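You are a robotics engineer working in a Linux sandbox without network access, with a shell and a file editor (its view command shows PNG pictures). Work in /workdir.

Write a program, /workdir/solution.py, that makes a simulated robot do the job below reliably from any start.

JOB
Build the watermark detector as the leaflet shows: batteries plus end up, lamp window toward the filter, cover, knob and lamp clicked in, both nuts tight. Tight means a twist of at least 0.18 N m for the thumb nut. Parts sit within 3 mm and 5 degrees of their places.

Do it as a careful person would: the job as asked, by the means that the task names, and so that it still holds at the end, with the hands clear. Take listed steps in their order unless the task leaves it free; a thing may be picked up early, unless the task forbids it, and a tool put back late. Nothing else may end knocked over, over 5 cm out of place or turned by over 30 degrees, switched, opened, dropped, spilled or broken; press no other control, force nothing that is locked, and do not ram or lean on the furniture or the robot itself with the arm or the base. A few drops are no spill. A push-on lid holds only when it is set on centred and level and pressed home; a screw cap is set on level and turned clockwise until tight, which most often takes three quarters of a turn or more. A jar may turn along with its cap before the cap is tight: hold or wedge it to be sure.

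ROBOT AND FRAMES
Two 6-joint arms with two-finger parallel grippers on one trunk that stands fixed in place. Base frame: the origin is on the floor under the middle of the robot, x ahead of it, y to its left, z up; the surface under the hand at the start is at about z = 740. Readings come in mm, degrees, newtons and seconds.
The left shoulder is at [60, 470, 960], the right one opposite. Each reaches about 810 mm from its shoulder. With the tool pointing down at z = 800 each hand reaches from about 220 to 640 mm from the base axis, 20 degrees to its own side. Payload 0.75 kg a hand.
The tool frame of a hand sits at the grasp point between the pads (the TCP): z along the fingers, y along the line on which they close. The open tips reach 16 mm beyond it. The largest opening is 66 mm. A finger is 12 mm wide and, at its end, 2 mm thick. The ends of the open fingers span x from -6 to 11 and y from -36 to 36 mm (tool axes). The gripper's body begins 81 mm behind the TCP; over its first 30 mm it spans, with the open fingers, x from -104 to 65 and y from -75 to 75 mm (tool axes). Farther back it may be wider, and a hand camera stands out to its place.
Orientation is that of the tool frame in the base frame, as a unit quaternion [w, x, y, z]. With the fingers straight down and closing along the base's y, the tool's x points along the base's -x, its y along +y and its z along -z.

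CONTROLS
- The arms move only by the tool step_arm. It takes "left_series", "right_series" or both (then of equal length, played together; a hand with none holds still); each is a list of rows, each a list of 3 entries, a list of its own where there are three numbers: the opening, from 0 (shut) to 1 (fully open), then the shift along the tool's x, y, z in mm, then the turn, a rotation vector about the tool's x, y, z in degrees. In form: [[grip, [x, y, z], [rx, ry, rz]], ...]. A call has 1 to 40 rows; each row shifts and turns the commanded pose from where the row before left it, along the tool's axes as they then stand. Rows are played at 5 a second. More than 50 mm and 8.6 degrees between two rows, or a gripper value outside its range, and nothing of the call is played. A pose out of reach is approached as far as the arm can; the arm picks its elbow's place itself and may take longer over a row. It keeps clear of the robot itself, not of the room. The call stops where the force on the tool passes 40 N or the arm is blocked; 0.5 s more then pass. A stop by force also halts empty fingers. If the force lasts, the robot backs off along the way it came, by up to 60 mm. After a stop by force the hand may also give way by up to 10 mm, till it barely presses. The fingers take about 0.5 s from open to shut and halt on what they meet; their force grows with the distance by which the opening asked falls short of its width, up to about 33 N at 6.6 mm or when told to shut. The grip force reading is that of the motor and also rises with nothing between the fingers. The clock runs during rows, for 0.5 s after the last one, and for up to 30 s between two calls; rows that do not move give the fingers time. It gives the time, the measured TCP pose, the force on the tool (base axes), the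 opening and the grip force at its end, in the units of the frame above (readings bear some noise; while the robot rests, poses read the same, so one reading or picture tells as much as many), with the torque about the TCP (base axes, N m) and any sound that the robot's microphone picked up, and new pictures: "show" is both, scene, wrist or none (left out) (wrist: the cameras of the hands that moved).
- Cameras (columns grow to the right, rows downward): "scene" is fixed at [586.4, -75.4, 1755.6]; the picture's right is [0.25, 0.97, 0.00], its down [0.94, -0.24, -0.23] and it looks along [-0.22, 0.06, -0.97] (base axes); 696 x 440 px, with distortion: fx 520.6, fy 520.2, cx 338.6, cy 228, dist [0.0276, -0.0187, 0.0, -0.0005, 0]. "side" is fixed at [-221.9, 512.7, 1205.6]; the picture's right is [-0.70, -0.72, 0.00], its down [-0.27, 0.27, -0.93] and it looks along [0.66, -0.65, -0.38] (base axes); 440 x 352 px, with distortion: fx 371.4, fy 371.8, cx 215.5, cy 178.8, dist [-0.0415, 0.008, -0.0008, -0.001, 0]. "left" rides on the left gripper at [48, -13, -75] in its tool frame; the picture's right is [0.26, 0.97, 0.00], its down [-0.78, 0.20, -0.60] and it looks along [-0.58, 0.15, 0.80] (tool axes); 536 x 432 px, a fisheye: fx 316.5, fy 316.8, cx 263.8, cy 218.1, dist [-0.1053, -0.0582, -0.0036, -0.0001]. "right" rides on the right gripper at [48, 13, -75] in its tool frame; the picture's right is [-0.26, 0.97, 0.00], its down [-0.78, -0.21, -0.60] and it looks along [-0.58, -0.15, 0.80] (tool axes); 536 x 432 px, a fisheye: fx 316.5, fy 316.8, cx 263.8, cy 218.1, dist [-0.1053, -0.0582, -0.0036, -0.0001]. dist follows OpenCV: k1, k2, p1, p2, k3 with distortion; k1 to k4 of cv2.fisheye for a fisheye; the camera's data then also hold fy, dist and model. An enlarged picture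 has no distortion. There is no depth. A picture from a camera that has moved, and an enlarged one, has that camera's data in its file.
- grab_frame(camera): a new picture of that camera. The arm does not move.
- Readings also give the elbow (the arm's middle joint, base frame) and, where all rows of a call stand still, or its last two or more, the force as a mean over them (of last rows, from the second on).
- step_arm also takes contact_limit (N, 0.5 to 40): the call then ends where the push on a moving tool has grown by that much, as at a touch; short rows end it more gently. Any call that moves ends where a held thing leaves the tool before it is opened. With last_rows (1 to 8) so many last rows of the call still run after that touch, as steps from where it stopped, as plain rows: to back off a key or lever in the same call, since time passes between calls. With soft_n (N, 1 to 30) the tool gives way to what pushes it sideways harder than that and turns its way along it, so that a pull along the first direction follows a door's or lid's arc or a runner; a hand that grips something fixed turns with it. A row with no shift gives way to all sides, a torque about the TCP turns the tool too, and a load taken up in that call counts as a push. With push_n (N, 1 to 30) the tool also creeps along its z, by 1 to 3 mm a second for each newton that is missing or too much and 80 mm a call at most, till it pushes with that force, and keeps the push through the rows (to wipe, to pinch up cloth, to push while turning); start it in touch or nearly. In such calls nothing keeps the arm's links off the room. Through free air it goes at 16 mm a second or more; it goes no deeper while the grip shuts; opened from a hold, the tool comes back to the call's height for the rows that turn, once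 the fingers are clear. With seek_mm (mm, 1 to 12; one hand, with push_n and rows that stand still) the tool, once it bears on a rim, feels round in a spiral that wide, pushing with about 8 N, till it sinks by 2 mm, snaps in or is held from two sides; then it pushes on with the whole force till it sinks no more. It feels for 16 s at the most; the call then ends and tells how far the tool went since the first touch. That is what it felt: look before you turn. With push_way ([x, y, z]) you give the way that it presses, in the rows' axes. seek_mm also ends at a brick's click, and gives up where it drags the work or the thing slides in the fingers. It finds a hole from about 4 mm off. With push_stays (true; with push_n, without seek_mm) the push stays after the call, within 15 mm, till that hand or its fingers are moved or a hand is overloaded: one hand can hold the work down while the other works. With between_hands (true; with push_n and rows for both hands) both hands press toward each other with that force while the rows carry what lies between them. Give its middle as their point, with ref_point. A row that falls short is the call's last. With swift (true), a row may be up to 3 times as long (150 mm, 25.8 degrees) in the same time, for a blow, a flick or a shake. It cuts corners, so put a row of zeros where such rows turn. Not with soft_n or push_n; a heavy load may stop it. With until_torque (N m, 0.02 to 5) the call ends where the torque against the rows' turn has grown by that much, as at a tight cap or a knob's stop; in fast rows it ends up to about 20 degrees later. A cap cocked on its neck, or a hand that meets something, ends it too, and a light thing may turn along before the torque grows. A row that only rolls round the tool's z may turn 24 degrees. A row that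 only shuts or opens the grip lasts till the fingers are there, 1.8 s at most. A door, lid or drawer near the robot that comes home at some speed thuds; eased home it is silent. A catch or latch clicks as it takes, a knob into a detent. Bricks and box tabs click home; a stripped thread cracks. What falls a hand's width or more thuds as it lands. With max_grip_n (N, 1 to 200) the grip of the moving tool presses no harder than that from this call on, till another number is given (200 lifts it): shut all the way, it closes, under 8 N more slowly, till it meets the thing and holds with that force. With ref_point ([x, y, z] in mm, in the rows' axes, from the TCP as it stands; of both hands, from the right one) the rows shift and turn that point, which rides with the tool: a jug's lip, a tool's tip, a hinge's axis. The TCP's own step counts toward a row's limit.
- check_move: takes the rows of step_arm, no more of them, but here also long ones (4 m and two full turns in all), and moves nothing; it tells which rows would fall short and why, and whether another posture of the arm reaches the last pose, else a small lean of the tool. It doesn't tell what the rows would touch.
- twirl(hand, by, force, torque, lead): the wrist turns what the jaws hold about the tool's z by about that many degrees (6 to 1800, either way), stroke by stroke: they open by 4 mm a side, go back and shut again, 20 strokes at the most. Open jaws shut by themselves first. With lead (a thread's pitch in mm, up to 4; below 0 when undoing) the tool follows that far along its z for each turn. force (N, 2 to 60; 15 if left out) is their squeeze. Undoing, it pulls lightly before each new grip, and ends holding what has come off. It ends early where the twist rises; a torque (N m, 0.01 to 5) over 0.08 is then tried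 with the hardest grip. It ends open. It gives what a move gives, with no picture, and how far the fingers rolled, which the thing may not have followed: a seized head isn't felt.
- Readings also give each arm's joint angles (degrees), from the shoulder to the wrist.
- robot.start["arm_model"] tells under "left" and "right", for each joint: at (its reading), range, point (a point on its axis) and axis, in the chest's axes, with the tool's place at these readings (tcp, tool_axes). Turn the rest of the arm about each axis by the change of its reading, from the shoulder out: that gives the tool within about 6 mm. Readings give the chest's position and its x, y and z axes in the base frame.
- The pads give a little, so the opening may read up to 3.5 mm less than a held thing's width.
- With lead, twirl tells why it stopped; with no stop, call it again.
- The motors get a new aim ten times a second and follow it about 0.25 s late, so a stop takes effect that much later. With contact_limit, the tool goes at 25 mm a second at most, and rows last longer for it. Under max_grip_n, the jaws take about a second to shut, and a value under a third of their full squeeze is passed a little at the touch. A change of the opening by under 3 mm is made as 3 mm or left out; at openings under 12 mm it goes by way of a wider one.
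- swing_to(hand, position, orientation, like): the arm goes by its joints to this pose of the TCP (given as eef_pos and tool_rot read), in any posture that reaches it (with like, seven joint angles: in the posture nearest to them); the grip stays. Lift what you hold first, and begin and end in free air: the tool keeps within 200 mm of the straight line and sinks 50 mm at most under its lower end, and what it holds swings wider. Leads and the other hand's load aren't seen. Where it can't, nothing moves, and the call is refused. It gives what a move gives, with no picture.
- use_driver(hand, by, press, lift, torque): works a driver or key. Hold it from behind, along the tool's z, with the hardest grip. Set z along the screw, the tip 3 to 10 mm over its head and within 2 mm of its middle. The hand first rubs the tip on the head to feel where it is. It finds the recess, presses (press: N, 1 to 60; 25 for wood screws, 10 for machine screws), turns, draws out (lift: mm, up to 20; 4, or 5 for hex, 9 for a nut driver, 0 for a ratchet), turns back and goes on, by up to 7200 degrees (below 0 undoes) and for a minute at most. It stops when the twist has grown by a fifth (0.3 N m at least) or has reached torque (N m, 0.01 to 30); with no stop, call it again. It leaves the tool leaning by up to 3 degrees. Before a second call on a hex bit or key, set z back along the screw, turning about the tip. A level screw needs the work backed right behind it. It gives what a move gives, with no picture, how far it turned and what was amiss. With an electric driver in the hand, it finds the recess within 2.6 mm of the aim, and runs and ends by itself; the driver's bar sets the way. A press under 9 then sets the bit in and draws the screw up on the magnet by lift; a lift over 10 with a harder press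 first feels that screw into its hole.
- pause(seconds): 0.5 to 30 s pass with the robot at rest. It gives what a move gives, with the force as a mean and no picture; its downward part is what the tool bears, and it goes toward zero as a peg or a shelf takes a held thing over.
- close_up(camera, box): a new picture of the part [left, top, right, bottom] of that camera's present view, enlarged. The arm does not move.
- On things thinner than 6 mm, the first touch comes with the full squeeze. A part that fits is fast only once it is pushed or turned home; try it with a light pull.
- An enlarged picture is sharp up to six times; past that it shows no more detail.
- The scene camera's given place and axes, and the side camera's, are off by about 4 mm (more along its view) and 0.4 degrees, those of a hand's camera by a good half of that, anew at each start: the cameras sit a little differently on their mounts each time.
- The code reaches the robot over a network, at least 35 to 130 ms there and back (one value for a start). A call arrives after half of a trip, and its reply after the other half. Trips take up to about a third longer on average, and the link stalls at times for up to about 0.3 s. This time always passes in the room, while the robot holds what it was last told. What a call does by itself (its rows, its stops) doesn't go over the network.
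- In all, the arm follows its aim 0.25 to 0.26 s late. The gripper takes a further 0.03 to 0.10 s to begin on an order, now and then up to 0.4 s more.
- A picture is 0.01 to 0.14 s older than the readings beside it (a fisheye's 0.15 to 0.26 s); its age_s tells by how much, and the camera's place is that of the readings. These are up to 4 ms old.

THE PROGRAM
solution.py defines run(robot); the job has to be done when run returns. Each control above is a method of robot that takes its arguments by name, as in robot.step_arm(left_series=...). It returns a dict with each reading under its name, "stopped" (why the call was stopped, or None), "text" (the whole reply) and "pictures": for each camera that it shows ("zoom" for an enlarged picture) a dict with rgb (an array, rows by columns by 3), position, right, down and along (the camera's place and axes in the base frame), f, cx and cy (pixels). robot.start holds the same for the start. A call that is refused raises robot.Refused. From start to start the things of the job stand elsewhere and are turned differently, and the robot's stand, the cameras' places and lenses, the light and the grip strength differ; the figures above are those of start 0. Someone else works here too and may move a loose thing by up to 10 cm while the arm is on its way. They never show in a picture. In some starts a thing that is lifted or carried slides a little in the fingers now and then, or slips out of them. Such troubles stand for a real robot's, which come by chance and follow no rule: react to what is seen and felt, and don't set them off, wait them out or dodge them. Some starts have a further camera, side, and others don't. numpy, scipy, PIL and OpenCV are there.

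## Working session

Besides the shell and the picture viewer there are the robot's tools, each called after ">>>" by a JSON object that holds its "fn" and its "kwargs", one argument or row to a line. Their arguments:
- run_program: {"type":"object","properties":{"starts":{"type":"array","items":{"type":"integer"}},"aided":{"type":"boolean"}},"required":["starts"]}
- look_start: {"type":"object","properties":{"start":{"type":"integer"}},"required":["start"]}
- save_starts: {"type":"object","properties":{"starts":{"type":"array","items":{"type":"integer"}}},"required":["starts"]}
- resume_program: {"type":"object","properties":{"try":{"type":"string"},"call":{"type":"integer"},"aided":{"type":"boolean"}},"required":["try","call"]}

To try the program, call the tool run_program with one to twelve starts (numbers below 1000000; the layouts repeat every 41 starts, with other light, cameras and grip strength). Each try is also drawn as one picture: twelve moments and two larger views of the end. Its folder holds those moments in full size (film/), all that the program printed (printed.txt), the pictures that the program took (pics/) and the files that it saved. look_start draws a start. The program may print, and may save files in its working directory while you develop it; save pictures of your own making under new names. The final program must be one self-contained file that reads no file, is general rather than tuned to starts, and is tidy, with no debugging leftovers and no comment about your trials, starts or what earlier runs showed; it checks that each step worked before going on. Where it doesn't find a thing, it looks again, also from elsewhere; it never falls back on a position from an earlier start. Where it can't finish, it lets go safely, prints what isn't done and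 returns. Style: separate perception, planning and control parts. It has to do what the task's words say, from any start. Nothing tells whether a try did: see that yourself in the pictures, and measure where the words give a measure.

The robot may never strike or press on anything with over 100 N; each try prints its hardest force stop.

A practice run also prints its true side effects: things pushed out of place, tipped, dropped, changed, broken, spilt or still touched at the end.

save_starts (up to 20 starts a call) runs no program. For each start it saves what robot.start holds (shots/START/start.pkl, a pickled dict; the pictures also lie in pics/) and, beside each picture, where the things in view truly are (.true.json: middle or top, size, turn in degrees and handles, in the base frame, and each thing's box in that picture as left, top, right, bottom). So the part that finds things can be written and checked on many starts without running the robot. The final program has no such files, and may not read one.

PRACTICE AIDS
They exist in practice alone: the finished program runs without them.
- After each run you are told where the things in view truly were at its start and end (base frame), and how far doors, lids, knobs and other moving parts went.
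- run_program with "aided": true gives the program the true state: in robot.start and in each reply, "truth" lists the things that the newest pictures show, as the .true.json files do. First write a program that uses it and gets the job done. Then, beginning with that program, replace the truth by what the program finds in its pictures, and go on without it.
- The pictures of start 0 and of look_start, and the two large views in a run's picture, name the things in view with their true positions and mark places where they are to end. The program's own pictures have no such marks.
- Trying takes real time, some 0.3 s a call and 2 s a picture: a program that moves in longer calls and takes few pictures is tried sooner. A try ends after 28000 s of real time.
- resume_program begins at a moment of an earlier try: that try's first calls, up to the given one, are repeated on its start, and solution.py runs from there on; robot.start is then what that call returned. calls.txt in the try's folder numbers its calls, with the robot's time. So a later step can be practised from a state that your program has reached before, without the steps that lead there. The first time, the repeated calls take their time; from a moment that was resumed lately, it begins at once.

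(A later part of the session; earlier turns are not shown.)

```bash
cd /workdir; kill 23271; cat src/g_control.py src/f_planning.py
```

```text
# ======================================================================================
# Control: one soft arm with friction in its joints
# ======================================================================================

FRICTION = np.array([0.13, 0.44, 0.0, 0.14, 0.27, 0.25])
FRICTION_BY_LOAD = np.array([0.0, 0.97, 0.75, 0.0, 0.0, 0.0])
DROOP = np.array([0.0, 0.24, 0.0, 0.0, -0.05, 0.0])
DROOP_BY_LOAD = np.array([0.0, -2.06, -0.62, -1.5, -1.5, 0.0])
STIFFNESS = np.array([2.7, 4.0, 3.7, 1.5, 2.5, 1.0])
SHOULDER_ONLY = np.eye(6)[1]
ROW_SHIFT, ROW_TURN = 44.0, 8.0


class Trouble(Exception):
    """A step did not go as it should."""


class Stopped(Trouble):
    """The robot ended a move early."""


def joint_readings(side, reply):
    """An arm's joint angles, made finer by its pose reading."""
    mirror = -1 if side == "left" else 1
    rough = np.delete(reply[f"{side}_joint angles"], 2) * [mirror, 1, 1, mirror, 1, mirror]
    pose, axes = tool_pose(side, rough), Rotation.from_quat(np.roll(reply[f"{side}_tool_rot"], -1))
    miss = np.r_[reply[f"{side}_eef_pos"] - pose[:3, 3], (axes * Rotation.from_matrix(pose[:3, :3].T)).as_rotvec(degrees=True)]
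    weights = np.repeat([0.6, 0.9], 3)
    rates = jacobian(side, rough) * weights[:, None]
    return rough + np.linalg.solve(rates.T @ rates + np.eye(6), rates.T @ (miss * weights))


def rows_needed(first, second):
    step = six_of(inverse(first) @ second)
    return max(np.linalg.norm(step[:3]) / ROW_SHIFT, np.linalg.norm(step[3:]) / ROW_TURN)


class Arm:
    """Moves a hand to true poses. Each joint's command leads its aim by that joint's droop and friction."""

    def __init__(self, robot, hand):
        self.robot, self.hand, self.side = robot, hand, hand.side
        self.opening, self.parked, self.clicks = FULL_GAP, False, 0
        self.sag = {-1: 0.0, 0: 0.0, 1: 0.0}
        self.take(robot.start)
        self.lose_command()

    def take(self, reply):
        self.reply, self.readings = reply, joint_readings(self.side, reply)
        self.gap = reply[f"{self.side}_finger_gap"]
        self.clicks += sum(line.startswith("heard") and ("snap" in line or "click" in line)
                           for line in reply["text"].splitlines())
        self.hand.joints.read(self.readings)
        self.hand.shape = fingers_shape(self.gap)

    def lose_command(self):
        """After a stop, the robot's command is only known to lie near the readings."""
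        self.command, self.heading, self.adrift = self.readings, np.zeros(6), True

    def lag(self, readings):
        """How far the command must lie from where the joints are to come to rest."""
        loads = -jacobian(self.side, readings)[2] / 10
        lag = DROOP + DROOP_BY_LOAD * loads + self.heading * (FRICTION + FRICTION_BY_LOAD * loads)
        return lag + SHOULDER_ONLY * self.sag[self.heading[1]]

    def send(self, steps, **options):
        rows = [[self.opening / FULL_GAP, step[:3].tolist(), step[3:].tolist()] for step in steps]
        self.parked = False
        for first in range(0, len(rows), 40):
            self.take(self.robot.step_arm(**{f"{self.side}_series": rows[first:first + 40]}, **options))
            if self.reply["stopped"]:
                self.lose_command()
                raise Stopped(self.reply["stopped"])

    def play(self, commands):
        """Sends joint commands as rows of tool steps."""
        steps = []
        for command in commands:
            command = np.clip(command, JOINT_LOW + [1, 1, 0, 1, -5, 1], JOINT_HIGH - 0.4)
            count = 1 + int(rows_needed(tool_pose(self.side, self.command), tool_pose(self.side, command)))
            poses = [tool_pose(self.side, q) for q in np.linspace(self.command, command, count + 1)]
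            steps += [six_of(inverse(first) @ second) for first, second in zip(poses, poses[1:])]
            self.command = command
        self.send(steps)

    def ease_to(self, command):
        self.play(np.linspace(self.command, command, 5)[1:])

    def steer(self, aims):
        """Takes the joints through a series of readings."""
        commands, anchor = [self.command], self.readings
        for aim in aims:
            moves = abs(aim - anchor) > 0.02
            self.heading = np.where(moves, np.sign(aim - anchor), self.heading)
            anchor = np.where(moves, aim, anchor)
            commands.append(np.where(moves, aim + self.lag(aim), commands[-1]))
        self.play(commands[1:] + commands[-1:])

    def move(self, poses, pace):
        """Goes through true tool poses, gently at both ends of the way."""
        stops = [self.readings] + [self.hand.readings_for(pose) for pose in poses]
        stops = np.concatenate([np.linspace(a, b, 2 + int(abs(a - b).max() / 4)) for a, b in zip(stops, stops[1:])])
        tools = [tool_pose(self.side, q) for q in stops]
        marks = np.cumsum([0] + [rows_needed(a, b) + 1e-9 for a, b in zip(tools, tools[1:])])
        count = int(np.ceil(marks[-1] / pace + min(3.0, 8 * marks[-1])))
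        speeds = np.minimum(np.minimum(np.arange(count), np.arange(count)[::-1]) + 0.6, 3)
        self.steer(np.array([np.interp(np.cumsum(speeds) / speeds.sum() * marks[-1], marks, joint) for joint in stops.T]).T)

    def learn_sag(self):
        """After a move through free air, corrects the shoulder's lag by the height that the hand missed."""
        rates = jacobian(self.side, self.readings)[2]
        miss = rates @ (self.command - self.readings - self.lag(self.readings)) / rates[1]
        self.sag[self.heading[1]] += 0.3 * np.clip(miss, -0.5, 0.5)

    def glide(self, pose, pace=0.3):
        """Goes to a true tool pose along a straight line."""
        start = self.hand.pose()
        step = six_of(inverse(start) @ pose)
        shares = np.linspace(0, 1, 2 + int(np.linalg.norm(step) / 10))[1:]
        self.move([start @ pose_of(share * step) for share in shares], pace)

    def rise(self, height):
        self.glide(shift(z=height) @ self.hand.pose())

    def rates_at(self, point):
        """How a point that rides on the hand shifts, and the hand turns, for a degree of each joint."""
        rates = jacobian(self.side, self.hand.joints.angles())
        rates[:3] += np.cross(np.radians(rates[3:].T), point - self.hand.pose()[:3, 3]).T
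        return rates

    def miss(self, frame, goal):
        """By how much a frame on the hand would miss a goal in x, y and yaw if only the shoulder lowered it."""
        pose = frame.pose()
        arc, way = self.rates_at(pose[:3, 3])[:3, 1], goal[:3, 3] - pose[:3, 3]
        return np.r_[way[:2] - arc[:2] * way[2] / arc[2], six_of(goal @ inverse(pose))[5]]

    def trim(self, frame, goal, within, tries=8):
        """Takes out a small miss with the wrist's joints, which stick the least."""
        for _ in range(tries):
            miss = self.miss(frame, goal)
            if np.hypot(*miss[:2]) < within[0] and abs(miss[2]) < within[1]:
                return True
            rates = self.rates_at(frame.pose()[:3, 3])[[0, 1, 5], 3:]
            step = np.r_[0, 0, 0, np.linalg.solve(rates, miss).clip(-3, 3)]
            step[3:] *= np.linalg.norm(rates * step[3:] / np.array(within)[[0, 0, 1], None], axis=0) > 0.55
            heading = np.where(step != 0, np.sign(step), self.heading)
            onward, self.heading = heading == self.heading, heading
            wanted = self.readings + step + self.lag(self.readings)
            least = self.command + 0.5 * step
            self.play([np.where((step == 0) | onward & ((wanted - least) * heading < 0), least, wanted)])
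        return False

    def dip(self, depth, insist=True):
        """Lowers the hand by its shoulder alone; if it insists, on top of any push there is. Returns how far."""
        height = self.hand.pose()[2, 3]
        if depth > 0.3:
            push = insist * (self.heading[1] > 0) * max(0, (self.command - self.readings - self.lag(self.readings))[1])
            self.steer([self.readings + SHOULDER_ONLY * (push + depth / -jacobian(self.side, self.readings)[2, 1])])
        return height - self.hand.pose()[2, 3]

    def rub(self, frame, goal, past):
        """Slides a held part that bears on a rim toward a goal, aiming past it against the friction."""
        miss = self.miss(frame, goal)
        miss[:2] += past * unit(miss[:2])
        rates = self.rates_at(frame.pose()[:3, 3])[[0, 1, 5], 3:]
        step = np.r_[0, 0, 0, np.linalg.solve(rates, miss).clip(-2, 2)]
        moves = abs(step) > [1, 1, 1, 0.12, 0.12, 0.4]
        self.heading = np.where(moves, np.sign(step), self.heading)
        wanted = np.where(moves, self.readings + step + self.lag(self.readings) + 0.1 * self.heading, self.command)
        self.ease_to(wanted)

    def press(self, force):
        """Pushes straight down on what the hand bears on."""
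        self.heading = np.sign(-jacobian(self.side, self.readings)[2]) * [0, 1, 1, 0, 0, 0]
        wanted = self.readings + self.lag(self.readings) - force * np.degrees(jacobian(self.side, self.readings)[2]) / 1000 / STIFFNESS
        self.ease_to(wanted)

    def relax(self):
        """Takes the strain off the joints where they stand."""
        self.heading = np.zeros(6)
        self.play([self.readings + self.lag(self.readings)])

    def roll(self, angle, pace, torque=None):
        """Rolls the hand by `pace` degrees a row. Returns how far, and whether the twist reached the torque."""
        count, start = int(np.ceil(abs(angle) / pace)), self.readings[5]
        self.command = self.command + [0, 0, 0, 0, 0, angle]
        try:
            self.send([np.array([0, 0, 0, 0, 0, angle / count]) for _ in range(count)], **({"until_torque": torque} if torque else {}))
        except Stopped as stop:
            if "torque" not in str(stop):
                raise
            self.relax()
            return self.readings[5] - start, True
        return self.readings[5] - start, False

    def twist(self):
        """The torque about the vertical with which something resists a clockwise turn of the hand."""
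        return self.reply[f"{self.side}_ft_torque"][2]

    def set_fingers(self, opening):
        self.opening = float(opening)
        self.play([self.command] * 2)

    def swing(self, pose):
        """Goes to a pose of the readings by the robot's own joint move, which also resets its command."""
        mirror = -1 if self.side == "left" else 1
        like = np.insert(joint_angles(self.side, pose) * [mirror, 1, 1, mirror, 1, mirror], 2, 0.0)
        self.take(self.robot.swing_to(hand=self.side, position=pose[:3, 3].tolist(), like=like.tolist(),
                                      orientation=np.roll(Rotation.from_matrix(pose[:3, :3]).as_quat(), 1).tolist()))
        self.command, self.heading, self.adrift = joint_angles(self.side, pose), np.zeros(6), False

    def picture(self):
        return self.robot.grab_frame(camera=self.side)["pictures"][self.side]
# ======================================================================================
# Planning: free space, grasps, routes of the parts and paths of the arms
# ======================================================================================

PARKED = {"left": shift(75, 220, 985) @ turn(z=-86) @ turn(y=180), "right": shift(75, -220, 985) @ turn(z=86) @ turn(y=180)}
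TRUNK_FRONT, TRUNK_TOP = 170.0, 840.0
CLUTTER_HEIGHT = 30.0
PICK_ROOM, RELEASE_ROOM, NUT_OPENING = 14.0, 7.0, 40.0
NO_LOAD = np.zeros((0, 3))
EASY_REACH, UPRIGHT_REACH = 545.0, 575.0
PAD = np.array([3.5, 0.0, 10.0])


def box_skin(low, high, spacing):
    """Points on the faces of a box."""
    axes = [np.linspace(a, b, 2 + int((b - a) / spacing)) for a, b in zip(low, high)]
    points = np.array(list(itertools.product(*axes)))
    return points[((points == low) | (points == high)).any(axis=1)]


def finger_skin():
    """Points on both fingers when they are shut."""
    points = []
    for z in np.linspace(TIP, -78, 20):
        x0, x1, y0, y1 = [np.interp(-z, -FINGER_SECTIONS[:, 0], column) for column in FINGER_SECTIONS.T[1:]]
        corners = np.array([(x, y + 0.01, z) for x, y in rectangle(x0, x1, y0, y1)])
        for start, end in zip(corners, np.roll(corners, 1, axis=0)):
            points += list(np.linspace(start, end, 1 + int(np.linalg.norm(end - start) / 6), endpoint=False))
    return np.r_[points, np.array(points) * [1, -1, 1]]


FINGER_SKIN = finger_skin()
BODY_SKIN = np.r_[box_skin((-36, -75, -120), (36, 75, -81), 14), box_skin((-112, -27, -150), (-36, 27, -92), 14),
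                  box_skin((34, -28, -100), (65, 28, -66), 14), box_skin((-36, -36, -235), (36, 36, -120), 25)]


def opening_for(width, room):
    return min(FULL_GAP, width + room)


def reach_of(side, points):
    return np.linalg.norm(points[..., :2] - SHOULDER[side][:2], axis=-1)


class Obstacles:
    """Maps of the height of all that is in the way: a tight one for fingers, and a wide one."""

    def __init__(self, ground, placed):
        layers = []
        for kind, pose, margin in placed:
            blocks = [solid.corners for solid in kind.shape.solids]
            if kind is LEAFLET:
                blocks = [[(*corner, (y + 5) * LEAFLET_SLOPE) for corner in rectangle(-220, 220, y, 193)] for y in range(-4, 135, 5)]
            layers += [(apply(pose, block), margin) for block in blocks]
        self.tight = np.zeros_like(ground)
        for corners, margin in sorted(layers, key=lambda layer: layer[0][:, 2].max()):
            fill(self.tight, (corners[:, None, :2] + ring(margin, 8)).reshape(-1, 2), corners[:, 2].max() + margin)
        self.tight = np.maximum(self.tight, ground)
        self.wide = cv2.dilate(self.tight, np.ones((15, 15))) + 5

    def admits(self, tool, gap):
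        """Whether the hand has room at a pose, and so on its way straight down to there."""
        fingers = apply(tool, FINGER_SKIN + np.sign(FINGER_SKIN) * [0, gap / 2, 0])
        if (fingers[:, 2] < look_up(self.tight, fingers)).any():
            return False
        body = apply(tool, BODY_SKIN)
        return (body[:, 2] > look_up(self.wide, body)).all()

    def headroom(self, tool, gap, load):
        """How far the hand and the points of its load are above everything."""
        points = apply(tool, np.r_[FINGER_SKIN + np.sign(FINGER_SKIN) * [0, gap / 2, 0], BODY_SKIN, load])
        return (points[:, 2] - look_up(self.wide, points)).min()


@dataclass
class Grasp:
    """A pose of the tool in a thing's frame."""
    tool: np.ndarray
    width: float
    cost: float = 0.0


@dataclass
class Route:
    """The next pick of a part; it leads to its socket if `direct`, else to another place on the table."""
    part: Thing
    cost: float
    side: str
    grasp: Grasp
    direct: bool


@functools.cache
def grasps_of(kind, way=0, askew=False):
    """The ways to take a thing in one of its rests; askew ones meet its faces at a slant, for the sake of reach."""
    rest = kind.rests()[way]
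    length, depth, tall = abs(rest[:3, :3]) @ kind.size
    handles = [(0, 0, 0, depth), (0, 0, 90, length), *kind.handles * (way < 2)]
    if kind.is_round and way < 2:
        handles = [(0, 0, yaw, length) for yaw in range(0, 180, 15)]
    height, widest = kind.grip_height, FULL_GAP - 8
    tilts = (0, 10, -10, 20, -20, 30, -30, 40, -40, 50) + (35, -35, 45, -45, 55, 60) * askew
    if way:
        height, widest = max(2.5, tall / 2 - 7), FULL_GAP - 1
        tilts = (0, 20, -20, -36, -40, -44, -48, 40, 44, 48, 52)
    cants = (0, 9, -9, 16, -16)[:5 if askew and tall > 25 else 1]
    skews = (0, 9, -9, 18, -18)[:5 if askew and not kind.is_round else 1]
    pad = PAD * [0.3 if kind is NUT else 1, 1, 1]
    grasps = []
    for (x, y, yaw, width), flip, tilt, cant, skew in itertools.product(handles, (0, 180), tilts, cants, skews):
        width += 0.5 * (abs(cant) + abs(skew))
        if width < widest:
            tool = upright(x, y, yaw + flip + skew, 0) @ turn(x=cant) @ turn(y=180 - tilt) @ shift(*-pad)
            tool[2, 3] += height - apply(tool, [(-0.8, 0, TIP), (9.2, 0, TIP)])[:, 2].min()
            cost = (tilt / 20) ** 2 + (abs(cant) + abs(skew)) / 5 + np.hypot(x, y) / 15 + max(0, width - 48) / 6
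            grasps.append(Grasp(inverse(rest) @ tool, width, cost))
    return grasps


def landing_way(kind, grasp):
    """The most nearly upright rest in which a part can be set down from a grasp."""
    downs = [-(rest @ grasp.tool)[2, 2] for rest in kind.rests()]
    return int(np.argmax([down + (down > 0.43) * (2 + rest[2, 2]) for down, rest in zip(downs, kind.rests())]))


@functools.cache
def righting_grasps(kind, way):
    """(cost, side, grasp) for each way to take a tumbled part that lets it be turned toward upright."""
    uprightness = [rest[2, 2] for rest in kind.rests()]
    grasps = [grasp for grasp in grasps_of(kind, way) if way and uprightness[landing_way(kind, grasp)] > uprightness[way] + 0.5]
    return sorted(((grasp.width / 30, side, grasp) for grasp in grasps for side in SIDES), key=lambda option: option[0])


def strain(side, tool):
    """How awkward a pose is for an arm; infinite if it, or the air above it, is out of reach."""
    margin = min(joint_margin(side, tool), joint_margin(side, shift(z=45) @ tool))
    if margin < 3:
        return np.inf
    return (max(0, 14 - margin) / 8) ** 2 + (joint_angles(side, tool)[5] / 170) ** 4


class Planner:
    """Plans the moves of one thing, or of an empty hand, in the scene as it stands."""

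    def __init__(self, scene, moved=None):
        self.scene = scene
        self.placed = [(thing.kind, thing.pose(), 1.0 if scene.case in thing.chain() else 4.0) for thing in scene.things
                       if moved not in thing.chain()]
        self.obstacles = Obstacles(scene.ground, self.placed)

    def cost(self, side, tool, gap):
        cost = strain(side, tool)
        return cost if cost < np.inf and self.obstacles.admits(tool, gap) else np.inf

    def picks(self, kind, pose, options=None):
        """(cost, side, grasp) for each way to take a thing, the best first."""
        if options is None:
            plain, askew = [[(grasp.cost, side, grasp) for grasp in grasps_of(kind, kind.way_of(pose), flag) for side in SIDES]
                            for flag in (False, True)]
            picks = self.picks(kind, pose, plain)
            return picks if picks and picks[0][0] < 4 else self.picks(kind, pose, askew)
        costed = [(cost + 0.5 * self.cost(side, pose @ grasp.tool, opening_for(grasp.width, PICK_ROOM)), side, grasp)
                  for cost, side, grasp in options]
        return sorted((pick for pick in costed if pick[0] < np.inf), key=lambda pick: pick[0])

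    def entry(self, side, grasp, socket, slack=0):
        """The cost of fitting a part held in a given way, and its seated pose in the case's frame."""
        steepest = {NUT: 3, FILTER: 34}.get(socket.kind, 24) + slack
        if grasp.tool[2, 2] > -np.cos(np.radians(steepest)) or np.hypot(*apply(grasp.tool, PAD)[:2]) > 14:
            return np.inf, None
        case, gap = self.scene.case.pose(), opening_for(grasp.width, RELEASE_ROOM - slack)
        seats = socket.kind.twins(socket.at(socket.seat))
        costs = [self.cost(side, shift(z=slack) @ case @ seat @ grasp.tool, gap) for seat in seats]
        return min(costs), seats[np.argmin(costs)]

    def fitting_grasps(self, socket):
        """(cost, side, grasp) for each way to hold a part in which it can be fitted."""
        costs, options = {}, []
        for grasp, side in itertools.product(grasps_of(socket.kind), SIDES):
            key = side, tuple(grasp.tool[2].round(3)) if socket.kind.is_round else id(grasp)
            if key not in costs:
                costs[key] = 2 * grasp.cost + self.entry(side, grasp, socket)[0]
            if costs[key] < np.inf:
                options.append((costs[key], side, grasp))
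        return sorted(options, key=lambda option: option[0])

    def free_places(self, radius, shunned=None):
        """Points of bare table with room for a thing, and how much room each has to spare."""
        bare = (self.scene.watched > 0) & (self.obstacles.tight[::CELL, ::CELL] <= TABLE)
        if shunned is not None:
            bare &= shunned == 0
        spare = cv2.distanceTransform(bare.astype(np.uint8), cv2.DIST_L2, 5)[::6, ::6] * CELL - radius
        return np.argwhere(spare > 8) * 6 * CELL + MAP_CORNER, spare[spare > 8]

    def set_down(self, kind, side, grasp, fitting, shunned=None):
        """A pose on the table for a held part from which it can be righted, or taken by a fitting grasp."""
        way = landing_way(kind, grasp)
        rest, fitting = kind.rests()[way], righting_grasps(kind, way) or fitting
        places, spare = self.free_places(min(kind.radius, 45), shunned)
        takers = {taker for _, taker, _ in fitting} or {side}
        farthest = UPRIGHT_REACH + 10 + HAND * np.sin(np.radians(lean_of(rest @ grasp.tool)))
        onward = np.min([reach_of(taker, places) for taker in takers], axis=0)
        rank = (onward - 490).clip(0) / 30 + (340 - onward).clip(0) / 30 + (40 - spare).clip(0) / 10
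        rank += (reach_of(side, places) - farthest + 70).clip(0) / 30 + np.linalg.norm(places - self.scene.case.pose()[:2, 3], axis=1) / 300
        rank[(reach_of(side, places) > farthest) | (onward > UPRIGHT_REACH + 50)] = np.inf
        best = np.inf, None
        for k in np.argsort(rank)[:120]:
            if rank[k] + 1 >= best[0]:
                break
            poses = [upright(*places[k], yaw, TABLE) @ rest for yaw in range(0, 360, 15)]
            costs = [self.cost(side, pose @ grasp.tool, opening_for(grasp.width, PICK_ROOM)) for pose in poses]
            for index in np.argsort(costs)[:1 if kind.is_round and way < 2 else 12]:
                if rank[k] + costs[index] < best[0]:
                    retakes = self.picks(kind, poses[index], [(cost - fitting[0][0], *rest) for cost, *rest in fitting[:48]]) if fitting else [[0]]
                    if retakes and rank[k] + costs[index] + retakes[0][0] < best[0]:
                        best = rank[k] + costs[index] + retakes[0][0], poses[index]
        return best[1]

    def route(self, part, socket=None, shunned=None):
        """The best next pick of a part that is to go into a socket, or out of a shunned area; else None."""
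        kind, pose = part.kind, part.pose()
        way, fitting = kind.way_of(pose), self.fitting_grasps(socket) if socket else []
        direct = [Route(part, *pick, True) for pick in self.picks(kind, pose, [] if way else fitting)[:1]]
        if direct and (direct[0].cost < fitting[0][0] + 4 or kind is FILTER):
            return direct[0]
        tried = set()
        for cost, side, grasp in self.picks(kind, pose, righting_grasps(kind, way)) + self.picks(kind, pose):
            key = side, grasp.width, tuple((pose @ grasp.tool)[2].round(2)), landing_way(kind, grasp)
            if key not in tried and len(tried) < 40 and self.set_down(kind, side, grasp, fitting, shunned) is not None:
                return Route(part, cost + 10, side, grasp, False)
            tried.add(key)
        return direct[0] if direct else None

    def viewpoint(self, point, bearing, distances):
        """An arm and a tool pose in which its camera sees a point from about a bearing; else None."""
        best = np.inf, None
        for side, swerve, tilt, distance in itertools.product(SIDES, (0, 25, -25, 50, -50), (0, 18, -15), distances):
            tool = turn(z=bearing + 180 + swerve) @ turn(y=180 + tilt)
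            tool[:3, 3] = point - apply(tool @ pose_of(CAMERA_MOUNT[side]), [0, 0, distance])
            cost = strain(side, tool) + (swerve / 40) ** 2 + (tilt / 20) ** 2 + distance / 100
            if cost < best[0] and self.obstacles.headroom(tool, FULL_GAP, NO_LOAD) > 12:
                best = cost, (side, tool)
        return best[1]

    def search_points(self):
        """Points of the table to look at for a missing part, the likeliest first."""
        scene = self.scene
        near = scene.case.middle() if scene.lost_at is None else scene.lost_at
        grid = np.array(list(itertools.product((300, 430, 560), range(-420, 421, 140))), float)
        grid = grid[np.argsort(np.linalg.norm(grid - near[:2], axis=1))]
        places = np.r_[[near[:2]], grid[:None if scene.lost_at is None else 6]]
        return [np.r_[place, TABLE] for place in places[look_up(scene.table, places, CELL) > 0]]

    def stroke(self, side, socket):
        """The cost for an arm to turn a nut, the tool's pose, and the rolls between which it has room."""
        q = joint_angles(side, self.scene.case.pose() @ socket.at(socket.seat + 5 + TIP) @ turn(y=180))
        rolls, longest, run = range(-150, 151, 30), [], []
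        for roll in rolls:
            run = run + [roll] if self.cost(side, tool_pose(side, [*q[:5], roll]), NUT_OPENING) < np.inf else []
            longest = max(longest, run, key=len)
        if len(longest) < 3:
            return np.inf, None, None
        cost = strain(side, tool_pose(side, [*q[:5], 0])) + (len(rolls) - len(longest)) / 3
        return cost, tool_pose(side, [*q[:5], longest[0]]), (longest[0], longest[-1])

    def swept_by(self, pose, step):
        """The cells of the table over which the case passes on a step."""
        corners = apply(pose, np.c_[centred(CASE.size[0] + 30, CASE.size[1] + 30), np.zeros(4)])
        return fill(np.zeros_like(self.scene.table), np.r_[corners, corners + [*step, 0]], 1, CELL)

    def station(self, sockets):
        """The step that takes the case to where the arms reach some sockets, and the parts in its way."""
        scene, pose = self.scene, self.scene.case.pose()
        loose = scene.loose_parts()
        fixed = Obstacles(scene.ground, [place for place in self.placed if place[0] in (LEAFLET, STAND)])
        barred = (scene.watched == 0) | (fixed.tight[::CELL, ::CELL] > TABLE)
        barred &= self.swept_by(pose, (0, 0)) == 0
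        options = []
        for step in itertools.product(range(-210, 61, 10), range(-210, 211, 10)):
            cost = 1.0 * any(step) + np.hypot(*step) / 50 + 2.0 * (np.hypot(*step) > 42)
            for socket in sockets:
                point = apply(pose, [socket.x, socket.y, 0]) + [*step, 0]
                parts = [part.middle() for part in loose if part.kind is socket.kind] or [point]
                cost += min(np.inf if reach_of(side, point) > UPRIGHT_REACH else
                            (max(0, reach_of(side, point) - EASY_REACH) / 30) ** 2
                            + (1 + (socket.kind is FILTER)) * np.mean(reach_of(side, np.array(parts)) > UPRIGHT_REACH + 25) for side in SIDES)
            options.append((cost, step))
        best = np.inf, None, []
        for cost, step in sorted(options):
            if cost >= best[0]:
                break
            swept = self.swept_by(pose, step) * any(step)
            in_way = [part for part in loose if look_up(swept, apply(part.pose(), skin_of(part.kind)), CELL).any()]
            if cost + 1.5 * len(in_way) < best[0] and not (barred & (swept > 0)).any():
                best = cost + 1.5 * len(in_way), np.array(step, float), in_way
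        return best[1:]

    def path(self, side, start, end, gap, load, clearance=16):
        """Tool poses that lead from one pose to another, over all that stands between them."""
        lifted = [shift(z=np.clip(clearance - self.obstacles.headroom(pose, gap, load), 0, 130)) @ pose for pose in (start, end)]
        for height, retreat in sorted(itertools.product(range(780 if len(load) else 840, 1060, 15), (0, 50, 110)), key=sum):
            ends = []
            for pose in lifted:
                inward = unit(SHOULDER[side][:2] - pose[:2, 3]) * retreat * (reach_of(side, pose[:3, 3]) > 450)
                ends.append(shift(*inward, max(0, height - pose[2, 3])) @ pose)
            if min(joint_margin(side, pose) for pose in ends) > 0:
                stops = [joint_angles(side, pose) for pose in (lifted[0], *ends, lifted[1])]
                between = np.concatenate([np.linspace(a, b, 2 + int(abs(a - b).max() / 2)) for a, b in zip(stops, stops[1:])])
                if all(self.obstacles.headroom(tool_pose(side, q), gap, load) > clearance - 4 for q in between):
                    return [lifted[0], *ends, lifted[1], end]
        return None


@functools.cache
def skin_of(kind):
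    width, depth, height = kind.size
    return box_skin((-width / 2, -depth / 2, 0), (width / 2, depth / 2, height), 10)
```

```bash
cd /workdir; cat src/e_survey.py
```

```text
# ======================================================================================
# Perception: finding the kit on the table
# ======================================================================================

MAP_CORNER, MAP_SIZE = np.array([-100.0, -700.0]), np.array([1100, 1400])
CELL = 2
LEAST_SCORE = 0.45


def fill(grid, corners, value, cell=1):
    """Paints the convex hull of some table points into a map."""
    hull = cv2.convexHull(np.rint((corners[:, :2] - MAP_CORNER)[:, ::-1] * 16 / cell).astype(np.int32))
    return cv2.fillConvexPoly(grid, hull, value, shift=4)


def look_up(grid, points, cell=1):
    cells = np.rint((points[..., :2] - MAP_CORNER) / cell).astype(int)
    return grid[cells[..., 0].clip(0, grid.shape[0] - 1), cells[..., 1].clip(0, grid.shape[1] - 1)]


def disc(radius):
    return cv2.getStructuringElement(cv2.MORPH_ELLIPSE, (2 * radius + 1,) * 2)


def blobs(mask):
    """The middle and the area of each patch of a mask."""
    contours = cv2.findContours(cv2.morphologyEx(mask, cv2.MORPH_CLOSE, disc(2)), cv2.RETR_EXTERNAL, cv2.CHAIN_APPROX_NONE)[0]
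    sums = [cv2.moments(cv2.convexHull(contour)) for contour in contours]
    return [(np.array([m["m01"], m["m10"]]) / m["m00"] * CELL + MAP_CORNER, m["m00"] * CELL**2) for m in sums if m["m00"] > 20]


def thick_spots(mask):
    """The middle and the radius of each thick place of a mask."""
    depth = cv2.distanceTransform(cv2.morphologyEx(mask, cv2.MORPH_CLOSE, disc(9)), cv2.DIST_L2, 5)
    weight = cv2.GaussianBlur(depth, (0, 0), 2) + 6 * cv2.GaussianBlur(mask.astype(np.float32), (0, 0), 14)
    cells = np.argwhere((weight == cv2.dilate(weight, disc(6))) & (depth > 1.9))
    return [(cell * CELL + MAP_CORNER, depth[tuple(cell)] * CELL) for cell in cells]


def table_edge(tones, seen, first, last):
    """The row between two rows of a top view at which the table begins."""
    steps = (tones[4:] - tones[:-4])[first:last]
    known = (seen[4:] & seen[:-4])[first:last]
    jumps = [np.linalg.norm(np.median(step[ok], axis=0) * [3, 3, 1]) if ok.sum() > 30 else 0 for step, ok in zip(steps, known)]
    strong = np.flatnonzero(np.array(jumps) > max(0.1, 0.5 * max(jumps)))
    return first + (strong[-1] + 2 if len(strong) else 0)


def wood_field(tones, usable):
    """The smooth run of the wood's tone over a top view."""
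    samples, some = tones[::4, ::4], usable[::4, ::4]
    if some.sum() < 50:
        return np.r_[WOOD_HUE, WOOD_LIGHT]
    x = np.linspace(-1, 1, some.shape[0]).clip(-0.5, 0.45)[:, None]
    y = np.linspace(-1, 1, some.shape[1]).clip(-0.8, 0.8)
    terms = np.stack([x**i * y**k for i in range(3) for k in range(5 - i)], axis=-1)
    misses = samples[some] - np.median(samples[some], axis=0)
    for scale in (0.3, 0.2, 0.15, 0.1, 0.07, 0.05, 0.04):
        weights = 1 / (1 + ((misses * [1, 1, 0.3] / scale) ** 2).sum(axis=1, keepdims=True))
        factors = np.linalg.lstsq(terms[some] * weights, samples[some] * weights, rcond=1e-3)[0]
        misses = samples[some] - terms[some] @ factors
    return cv2.resize((terms @ factors).astype(np.float32), usable.shape[::-1])


class TopView:
    """A picture laid flat on the table top: where the table is, and where it is bare."""

    def __init__(self, view, table=None):
        self.eye = view.camera.pose()[:3, 3]
        x, y = np.indices(MAP_SIZE // CELL) * CELL + MAP_CORNER[:, None, None]
        strips = np.split(np.c_[x.ravel(), y.ravel(), np.full(x.size, TABLE)], 10)
        pixels = np.array([view.project(strip) for strip in strips], np.float32).reshape(*x.shape, 2)
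        self.seen = view.valid[view.cells(pixels)]
        rgb = cv2.remap(view.image, pixels, None, cv2.INTER_LINEAR)
        tones, self.table = tones_of(rgb), table
        if table is None:
            self.table = np.zeros(x.shape, np.uint8)
            near = table_edge(tones, self.seen & (abs(y) < 400), 110, 215)
            right = table_edge(tones.transpose(1, 0, 2), (self.seen & (x > x[near, 0]) & (x < 700)).T, 0, 200)
            self.table[near:, right:] = x[near:, right:] < 800
        self.colours = colours_of(rgb, wood_field(tones, self.seen & (self.table > 0) & (x < 640)))
        contrast = tones - tones_of(cv2.medianBlur(rgb.astype(np.uint8), 25))
        black = (contrast[..., 2] < -0.35) & (contrast[..., :2].sum(axis=2) < -0.03)
        self.bare = cv2.morphologyEx(self.table & self.colours["wood"] & self.seen & ~black, cv2.MORPH_OPEN, disc(1))

    def flatten(self, points):
        """Where on the table points in the air seem to lie."""
        return self.eye + (points - self.eye) * (self.eye[2] - TABLE) / np.maximum(self.eye[2] - points[..., 2:], 20)

    def raise_to(self, place, height):
        return place + (self.eye[:2] - place) * height / (self.eye[2] - TABLE)

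    def silhouette(self, bodies):
        mask = np.zeros_like(self.table)
        for body in bodies:
            for solid in body.shape.solids:
                fill(mask, self.flatten(apply(body.pose(), solid.corners)), 1, CELL)
        return mask

    def unexplained(self, bodies):
        """What lies on the table besides some bodies."""
        mask = self.table & self.seen & (1 - self.bare) & (1 - cv2.dilate(self.silhouette(bodies), disc(2)))
        return cv2.morphologyEx(mask, cv2.MORPH_OPEN, disc(1))

    def leaflet_pose(self):
        """The pose of the board that best parts paper from bare wood along its lower border."""
        border = np.array([(x, 0, 0, 1) for x in np.linspace(-200, 200, 13)]
                          + [(210 * side, y, -side, 0) for side in (-1, 1) for y in (8, 20, 32, 44)], float)
        points = np.r_[border[:, :2] + 7 * border[:, 2:], border[:, :2] - 7 * border[:, 2:]]
        points = np.c_[points, LEAFLET_SLOPE * points[:, 1].clip(0)]
        signs = np.repeat([1.0, -1.0], len(border))
        paper = cv2.GaussianBlur(self.seen * self.table - 2 * self.bare.astype(np.float32), (0, 0), 2.5)
        places = np.array(list(itertools.product(range(500, 800, 5), range(-400, 400, 8), [0])), float)
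        best = 0.4, None
        for yaw in np.arange(-120, -59, 1.5):
            turned = apply(upright(0, 0, yaw, TABLE), points)
            scores = (look_up(paper, self.flatten(turned + places[:, None]), CELL) * signs).mean(axis=1)
            if scores.max() > best[0]:
                best = scores.max(), upright(*places[scores.argmax(), :2], yaw, TABLE)
        return best[1]


@dataclass
class Match:
    score: float
    kind: Kind
    pose: np.ndarray
    view: View


class Finder:
    """Finds things in a view; `enlarge(point, radius)` gives a nearer view of a ball."""

    def __init__(self, tracker, view, table, enlarge):
        self.tracker, self.view, self.enlarge, self.top = tracker, view, enlarge, TopView(view, table)

    def unexplained(self):
        return self.top.unexplained(self.tracker.things + self.view.camera.chain()[1:2])

    def suppose(self, kind, pose):
        """Puts a new thing of a kind at a pose; the case, once known, is moved there with its parts."""
        known = [thing for thing in self.tracker.things if thing.kind is kind is CASE]
        thing = known[0] if known else self.tracker.add(Thing(kind, None, pose), 0)
        self.tracker.attach(thing, None, on_table(200, 4), pose)
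        return thing

    def sweep(self, view, thing, rest, reach):
        """Turns and shifts a thing on its support till its edges fit a view best."""
        kind, origin = thing.kind, thing.local @ inverse(rest)
        period = 360 / kind.turns if lean_of(rest) < 1 else 360
        steps = np.array(list(itertools.product(np.arange(-reach, reach + 0.1, 1.5), repeat=2)))
        best = -1.0, thing.local
        for yaw in [0] if period < 90 else np.arange(0, period, min(6, 300 / kind.radius)):
            thing.local = origin @ turn(z=yaw) @ rest
            points, tangents = self.tracker.visible_edges(view, thing)
            if len(points) > 16:
                some = slice(None, None, 1 + len(points) // 130)
                pixels, normals, rates, _ = self.tracker.linearise(view, thing, points[some], tangents[some])
                scores = view.edge_scores(pixels, normals, rates[..., :2], steps, 2.0)
                if scores.max() > best[0]:
                    best = scores.max(), shift(*steps[scores.argmax()]) @ thing.local
        thing.local = best[1]

    def match(self, kind, pose, rest, strange, reach=9):
        """Fits a kind of thing near a pose, and scores its edges, colours and free outline."""
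        tracker, view = self.tracker, self.enlarge(apply(pose, kind.middle), kind.radius + reach + 15)
        before = tracker.snapshot()
        thing = self.suppose(kind, pose)
        self.sweep(view, thing, rest, reach)
        swept, matches = tracker.snapshot(), []
        for yaw in (0, 180)[:1 + (kind.turns == 1 or lean_of(rest) > 1)]:
            tracker.restore(swept)
            thing.local = thing.local @ inverse(rest) @ turn(z=yaw) @ rest
            score = tracker.align(view, thing, needed=0.4, search=False) * (0.4 + 0.6 * tracker.colour_score(view, thing))
            matches.append(Match(score, kind, thing.local, view))
        silhouette = self.top.silhouette([thing])
        border = cv2.dilate(silhouette, disc(4)) > cv2.dilate(silhouette, disc(2))
        tracker.restore(before)
        best = max(matches, key=lambda match: match.score)
        best.score *= (1 - strange[border].sum() / (1 + border.sum())) * (1 if rest[2, 2] > 0.9 else 0.93)
        return best

    def adopt(self, match):
        thing = self.suppose(match.kind, match.pose)
        self.tracker.align(match.view, thing, needed=0.0, search=False)
        self.tracker.loosen(thing, on_table(2, 0.7))
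        return thing

    def still_there(self, thing):
        """Whether a known thing shows about where it was, or cannot be seen there anyway."""
        if len(self.tracker.visible_edges(self.view, thing)[0]) < 24:
            return True
        view = self.enlarge(thing.middle(), thing.kind.radius + 20)
        share = self.tracker.align(view, thing, on_table(3, 2), 0.5)
        return share * (0.4 + 0.6 * self.tracker.colour_score(view, thing)) > LEAST_SCORE

    def case(self):
        """The best match for the case, or None."""
        blue = self.top.colours["blue"] & self.top.table & self.top.seen
        matches = [self.match(CASE, shift(*self.top.raise_to(place, DECK / 2), TABLE), np.eye(4), blue, 27)
                   for place, radius in thick_spots(cv2.morphologyEx(blue, cv2.MORPH_OPEN, disc(4))) if radius > 48]
        return max((match for match in matches if match.score > 0.4), key=lambda match: match.score, default=None)

    def matches_at(self, place, area, kinds, strange, tumbled):
        """The matches at a place for those of some kinds that would cover about an area, if given."""
        for kind in dict.fromkeys(kinds):
            for rest in kind.distinct_rests()[:None if tumbled else 1]:
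                floor = STAND_FLOOR * (kind is FILTER and lean_of(rest) < 1)
                pose = shift(*self.top.raise_to(place, floor + apply(rest, kind.middle)[2]), TABLE + floor) @ rest
                covered = self.top.silhouette([Thing(kind, None, pose)]).sum() * CELL**2
                if area is None or 0.7 * covered - 450 < area < 1.25 * covered + 900:
                    yield self.match(kind, pose, rest, strange, 18 if area is None else 12)

    def parts(self, kinds, near, tumbled):
        """Adds the parts of some kinds that it finds on the table, looking near a point first."""
        missing = list(kinds)
        for crowded in (False, True):
            strange, matches = self.unexplained(), []
            spots = [(place, None) for place, _ in thick_spots(strange)] if crowded else blobs(strange)
            for place, area in sorted(spots, key=lambda spot: np.hypot(*(spot[0] - near[:2])))[:len(missing) + 8]:
                sure = [match.kind for match in matches if match.score > 0.6]
                if all(sure.count(kind) >= missing.count(kind) for kind in missing):
                    break
                here = self.matches_at(place, area, missing, strange, tumbled)
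                matches += sorted(here, key=lambda match: -match.score)[:1]
            for match in sorted(matches, key=lambda match: -match.score):
                silhouette = self.top.silhouette([Thing(match.kind, None, match.pose)]) > 0
                if match.score > LEAST_SCORE and match.kind in missing and self.unexplained()[silhouette].mean() > 0.2:
                    self.adopt(match)
                    missing.remove(match.kind)


class Scene:
    """What is known of the table and of the things on it."""

    def __init__(self):
        self.tracker = Tracker()
        self.things, self.case = self.tracker.things, None
        self.table = self.watched = None
        self.ground = np.full(MAP_SIZE, TABLE, np.float32)
        self.stale, self.lost_at = True, None

    def of_kind(self, kind):
        return [thing for thing in self.things if thing.kind is kind]

    def loose_parts(self):
        return [thing for thing in self.things if thing.parent is None and thing.kind not in (CASE, STAND, LEAFLET)]

    def fitted_parts(self):
        return [thing for thing in self.things if self.case and thing.parent is self.case]

    def missing_kinds(self):
        kinds = [socket.kind for socket in SOCKETS]
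        return [kind for k, kind in enumerate(kinds) if kinds[:k].count(kind) >= len(self.of_kind(kind))]

    def lose(self, part):
        """Forgets a part that is no longer where it was."""
        self.stale, self.lost_at = True, part.middle()
        self.tracker.remove(part)

    def is_seated(self, part, socket):
        pose = inverse(self.case.pose() @ socket.at(socket.seat)) @ part.pose()
        twisted = not part.kind.is_round and abs(wrap(yaw_of(pose), 360 / part.kind.turns)) > 4
        near = np.hypot(*pose[:2, 3]) < 2.5 and abs(pose[2, 3]) < 3.5
        return near and pose[2, 2] > np.cos(np.radians(5)) and not twisted

    def chart(self, finder):
        """Takes the table's outline from an overview, and whatever else is there as an obstacle."""
        self.table, self.watched = finder.top.table, finder.top.table & finder.top.seen
        clutter = cv2.dilate(cv2.morphologyEx(finder.unexplained(), cv2.MORPH_OPEN, disc(3)), disc(6))
        self.ground = TABLE + CLUTTER_HEIGHT * np.kron(clutter, np.ones((CELL, CELL), np.float32))
        self.ground[:int(TRUNK_FRONT - MAP_CORNER[0])] = TRUNK_TOP

    def doubt(self, part):
        """Makes an obstacle of all the table to which a missing part may have been moved."""
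        around = np.zeros_like(self.ground)
        fill(around, ring(100 + part.kind.radius, 24) + part.middle()[:2], part.top())
        fill(around, apply(self.case.pose(), np.c_[centred(220, 156), np.zeros(4)]), 0)
        self.ground, self.stale = np.maximum(self.ground, around), True


class Eyes:
    """Keeps the scene up to date from the robot's cameras."""

    def __init__(self, robot, scene):
        self.robot, self.scene, self.tracker = robot, scene, scene.tracker
        picture = robot.start["pictures"]["scene"]
        pose = shift(*picture["position"])
        pose[:3, :3] = Rotation.from_matrix(np.c_[picture["right"], picture["down"], picture["along"]]).as_matrix()
        self.camera = self.tracker.add(Frame(None, pose), [8, 8, 0, 0, 0, 0.5])
        self.overview, self.enlargements = None, []

    def enlarge(self, point, radius):
        """An enlarged view of the scene camera that holds a ball, as far as the overview does."""
        size = np.array(self.overview.valid.shape[::-1])
        scale = self.overview.focal[0] / apply(inverse(self.camera.pose()), point)[2]
        middle = self.overview.project(point)[0]
        low, high = [(middle + sign * radius * scale).clip(2, size - 2) for sign in (-1, 1)]
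        for box, view in self.enlargements:
            if (box[:2] <= low).all() and (high <= box[2:]).all():
                return view
        half = size / 2 * np.clip(max(0.5, 2.2 * radius / size[1]) * scale, 1 / 6, 0.9)
        box = np.tile(middle.clip(half + 1, size - half - 1), 2) + np.r_[-half, half]
        view = View(self.robot.close_up(camera="scene", box=box.tolist())["pictures"]["zoom"], self.camera)
        self.enlargements = self.enlargements[-5:] + [(box, view)]
        return view

    def take_overview(self):
        self.overview = View(self.robot.grab_frame(camera="scene")["pictures"]["scene"], self.camera)
        self.enlargements = []
        return self.overview

    def survey(self):
        """Looks over the table while the arms are parked. Returns whether the case was found."""
        scene, tracker = self.scene, self.tracker
        finder = Finder(tracker, self.take_overview(), scene.table, self.enlarge)
        leaflet, first = finder.top.leaflet_pose(), scene.case is None
        if leaflet is not None:
            for thing in scene.of_kind(LEAFLET):
                tracker.remove(thing)
            tracker.add(Thing(LEAFLET, None, leaflet), on_table(5, 1))
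        if first or not finder.still_there(scene.case):
            match = finder.case()
            if match is None:
                return False
            scene.case = finder.adopt(match)
        for part in scene.loose_parts():
            if not finder.still_there(part):
                scene.lose(part)
        self.find_parts(finder, upright_first=first)
        scene.chart(finder)
        scene.stale = False
        return True

    def find_parts(self, finder, upright_first=False):
        """Looks for the missing parts in a view, and reckons with a stand under an upright filter."""
        scene, kinds = self.scene, self.scene.missing_kinds()
        near = scene.case.middle() if scene.lost_at is None else scene.lost_at
        for tumbled in (False, True)[not upright_first:]:
            finder.parts(scene.missing_kinds(), near, tumbled)
        for part in scene.of_kind(FILTER):
            if FILTER in kinds and lean_of(part.pose()) < 5:
                self.tracker.loosen(part, [0, 0, 0 if upright_first else STAND_FLOOR, 0, 0, 0])
                if all(np.hypot(*(stand.middle() - part.middle())[:2]) > 20 for stand in scene.of_kind(STAND)):
                    self.tracker.add(Thing(STAND, None, shift(z=-STAND_FLOOR) @ part.pose()), on_table(8, 2))

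    def seek(self, hand, picture):
        """Looks for the missing parts in a hand's picture."""
        self.look(hand, picture)
        view = View(picture, hand.camera)
        self.find_parts(Finder(self.tracker, view, self.scene.table, lambda point, radius: view))

    def glance(self):
        """The things in whose places the scene camera now sees bare wood."""
        top, gone = TopView(self.take_overview(), self.scene.table), []
        for thing in self.scene.loose_parts() + [self.scene.case]:
            covered = cv2.erode(top.silhouette([thing]), disc(2)) > 0
            if top.bare[covered].sum() > 4 + covered.sum() * (0.2 if thing.kind is CASE else 0.6):
                gone.append(thing)
        return gone

    def face_lamp(self, view, lamp):
        """Turns the lamp's model so that its window is on the face on which a view shows or leaves it."""
        window = np.array([(x, -10, z) for x in (-6, 0, 6) for z in (40, 44)], float)
        wall, votes = window - [0, 0, 16], []
        poses = LAMP.flips(lamp.local)
        for pose in poses:
            lamp.local = pose
            sight = unit((inverse(lamp.pose()) @ view.camera.pose())[:3, 3] - window.mean(axis=0))
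            if sight[1] < -0.25 and self.tracker.in_sight(view, lamp, np.r_[window, wall]).all():
                yellow = [np.median(tones_of(view.colours_at(apply(lamp.pose(), points)))[:, 1]) for points in (window, wall)]
                votes.append(1 if yellow[0] > yellow[1] + 0.2 else -1)
            else:
                votes.append(0)
        lamp.local = poses[np.argmax(votes)]
        lamp.front_known |= any(votes[:2]) or 1 in votes

    def look(self, hand, picture, focus=None):
        """Corrects everything in a hand's picture. Returns the things that it shows."""
        scene, tracker, view = self.scene, self.tracker, View(picture, hand.camera)
        tracker.renew_play(hand)
        if not any(thing.parent is hand for thing in scene.things):
            tracker.align(view, hand, needed=0.7)
        seen = set()
        if tracker.align(view, scene.case, on_table(0.3, 0.1), 0.7) or tracker.align(view, scene.case, on_table(6, 3), 0.65):
            seen.add(scene.case)
        for thing in scene.fitted_parts()[::-1] + scene.loose_parts() + scene.of_kind(STAND):
            if thing is not focus and np.linalg.norm(thing.middle() - hand.camera.pose()[:3, 3]) < 330:
                if tracker.align(view, thing, on_table(0.1, 0.1) if thing.parent else on_table(0.3, 0.3), 0.75):
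                    seen.update(thing.chain())
        if focus not in (None, scene.case):
            if any(tracker.align(view, focus, doubt, needed) for doubt, needed in self.doubts_about(focus)):
                seen.add(focus)
                if focus.kind is LAMP and focus.parent is not scene.case:
                    self.face_lamp(view, focus)
        return seen

    def doubts_about(self, part):
        """Ever wider doubts within which a part is sought, each with the share of edges that must match."""
        if part.parent is self.scene.case:
            return [([0.3, 0.3, 0.7 if part.kind is NUT else 0.1, 0.1, 0.1, 0.3], 0.6)]
        if part.parent:
            return [(in_space(0.2, 0.5), 0.7), (in_space(3, 7), 0.6)]
        if abs(part.pose()[2, :3]).max() > 0.999:
            return [(on_table(1, 1), 0.7), (on_table(7, 10), 0.6)]
        return [(in_space(1, 2), 0.7), (in_space(4, 10), 0.6)]
```

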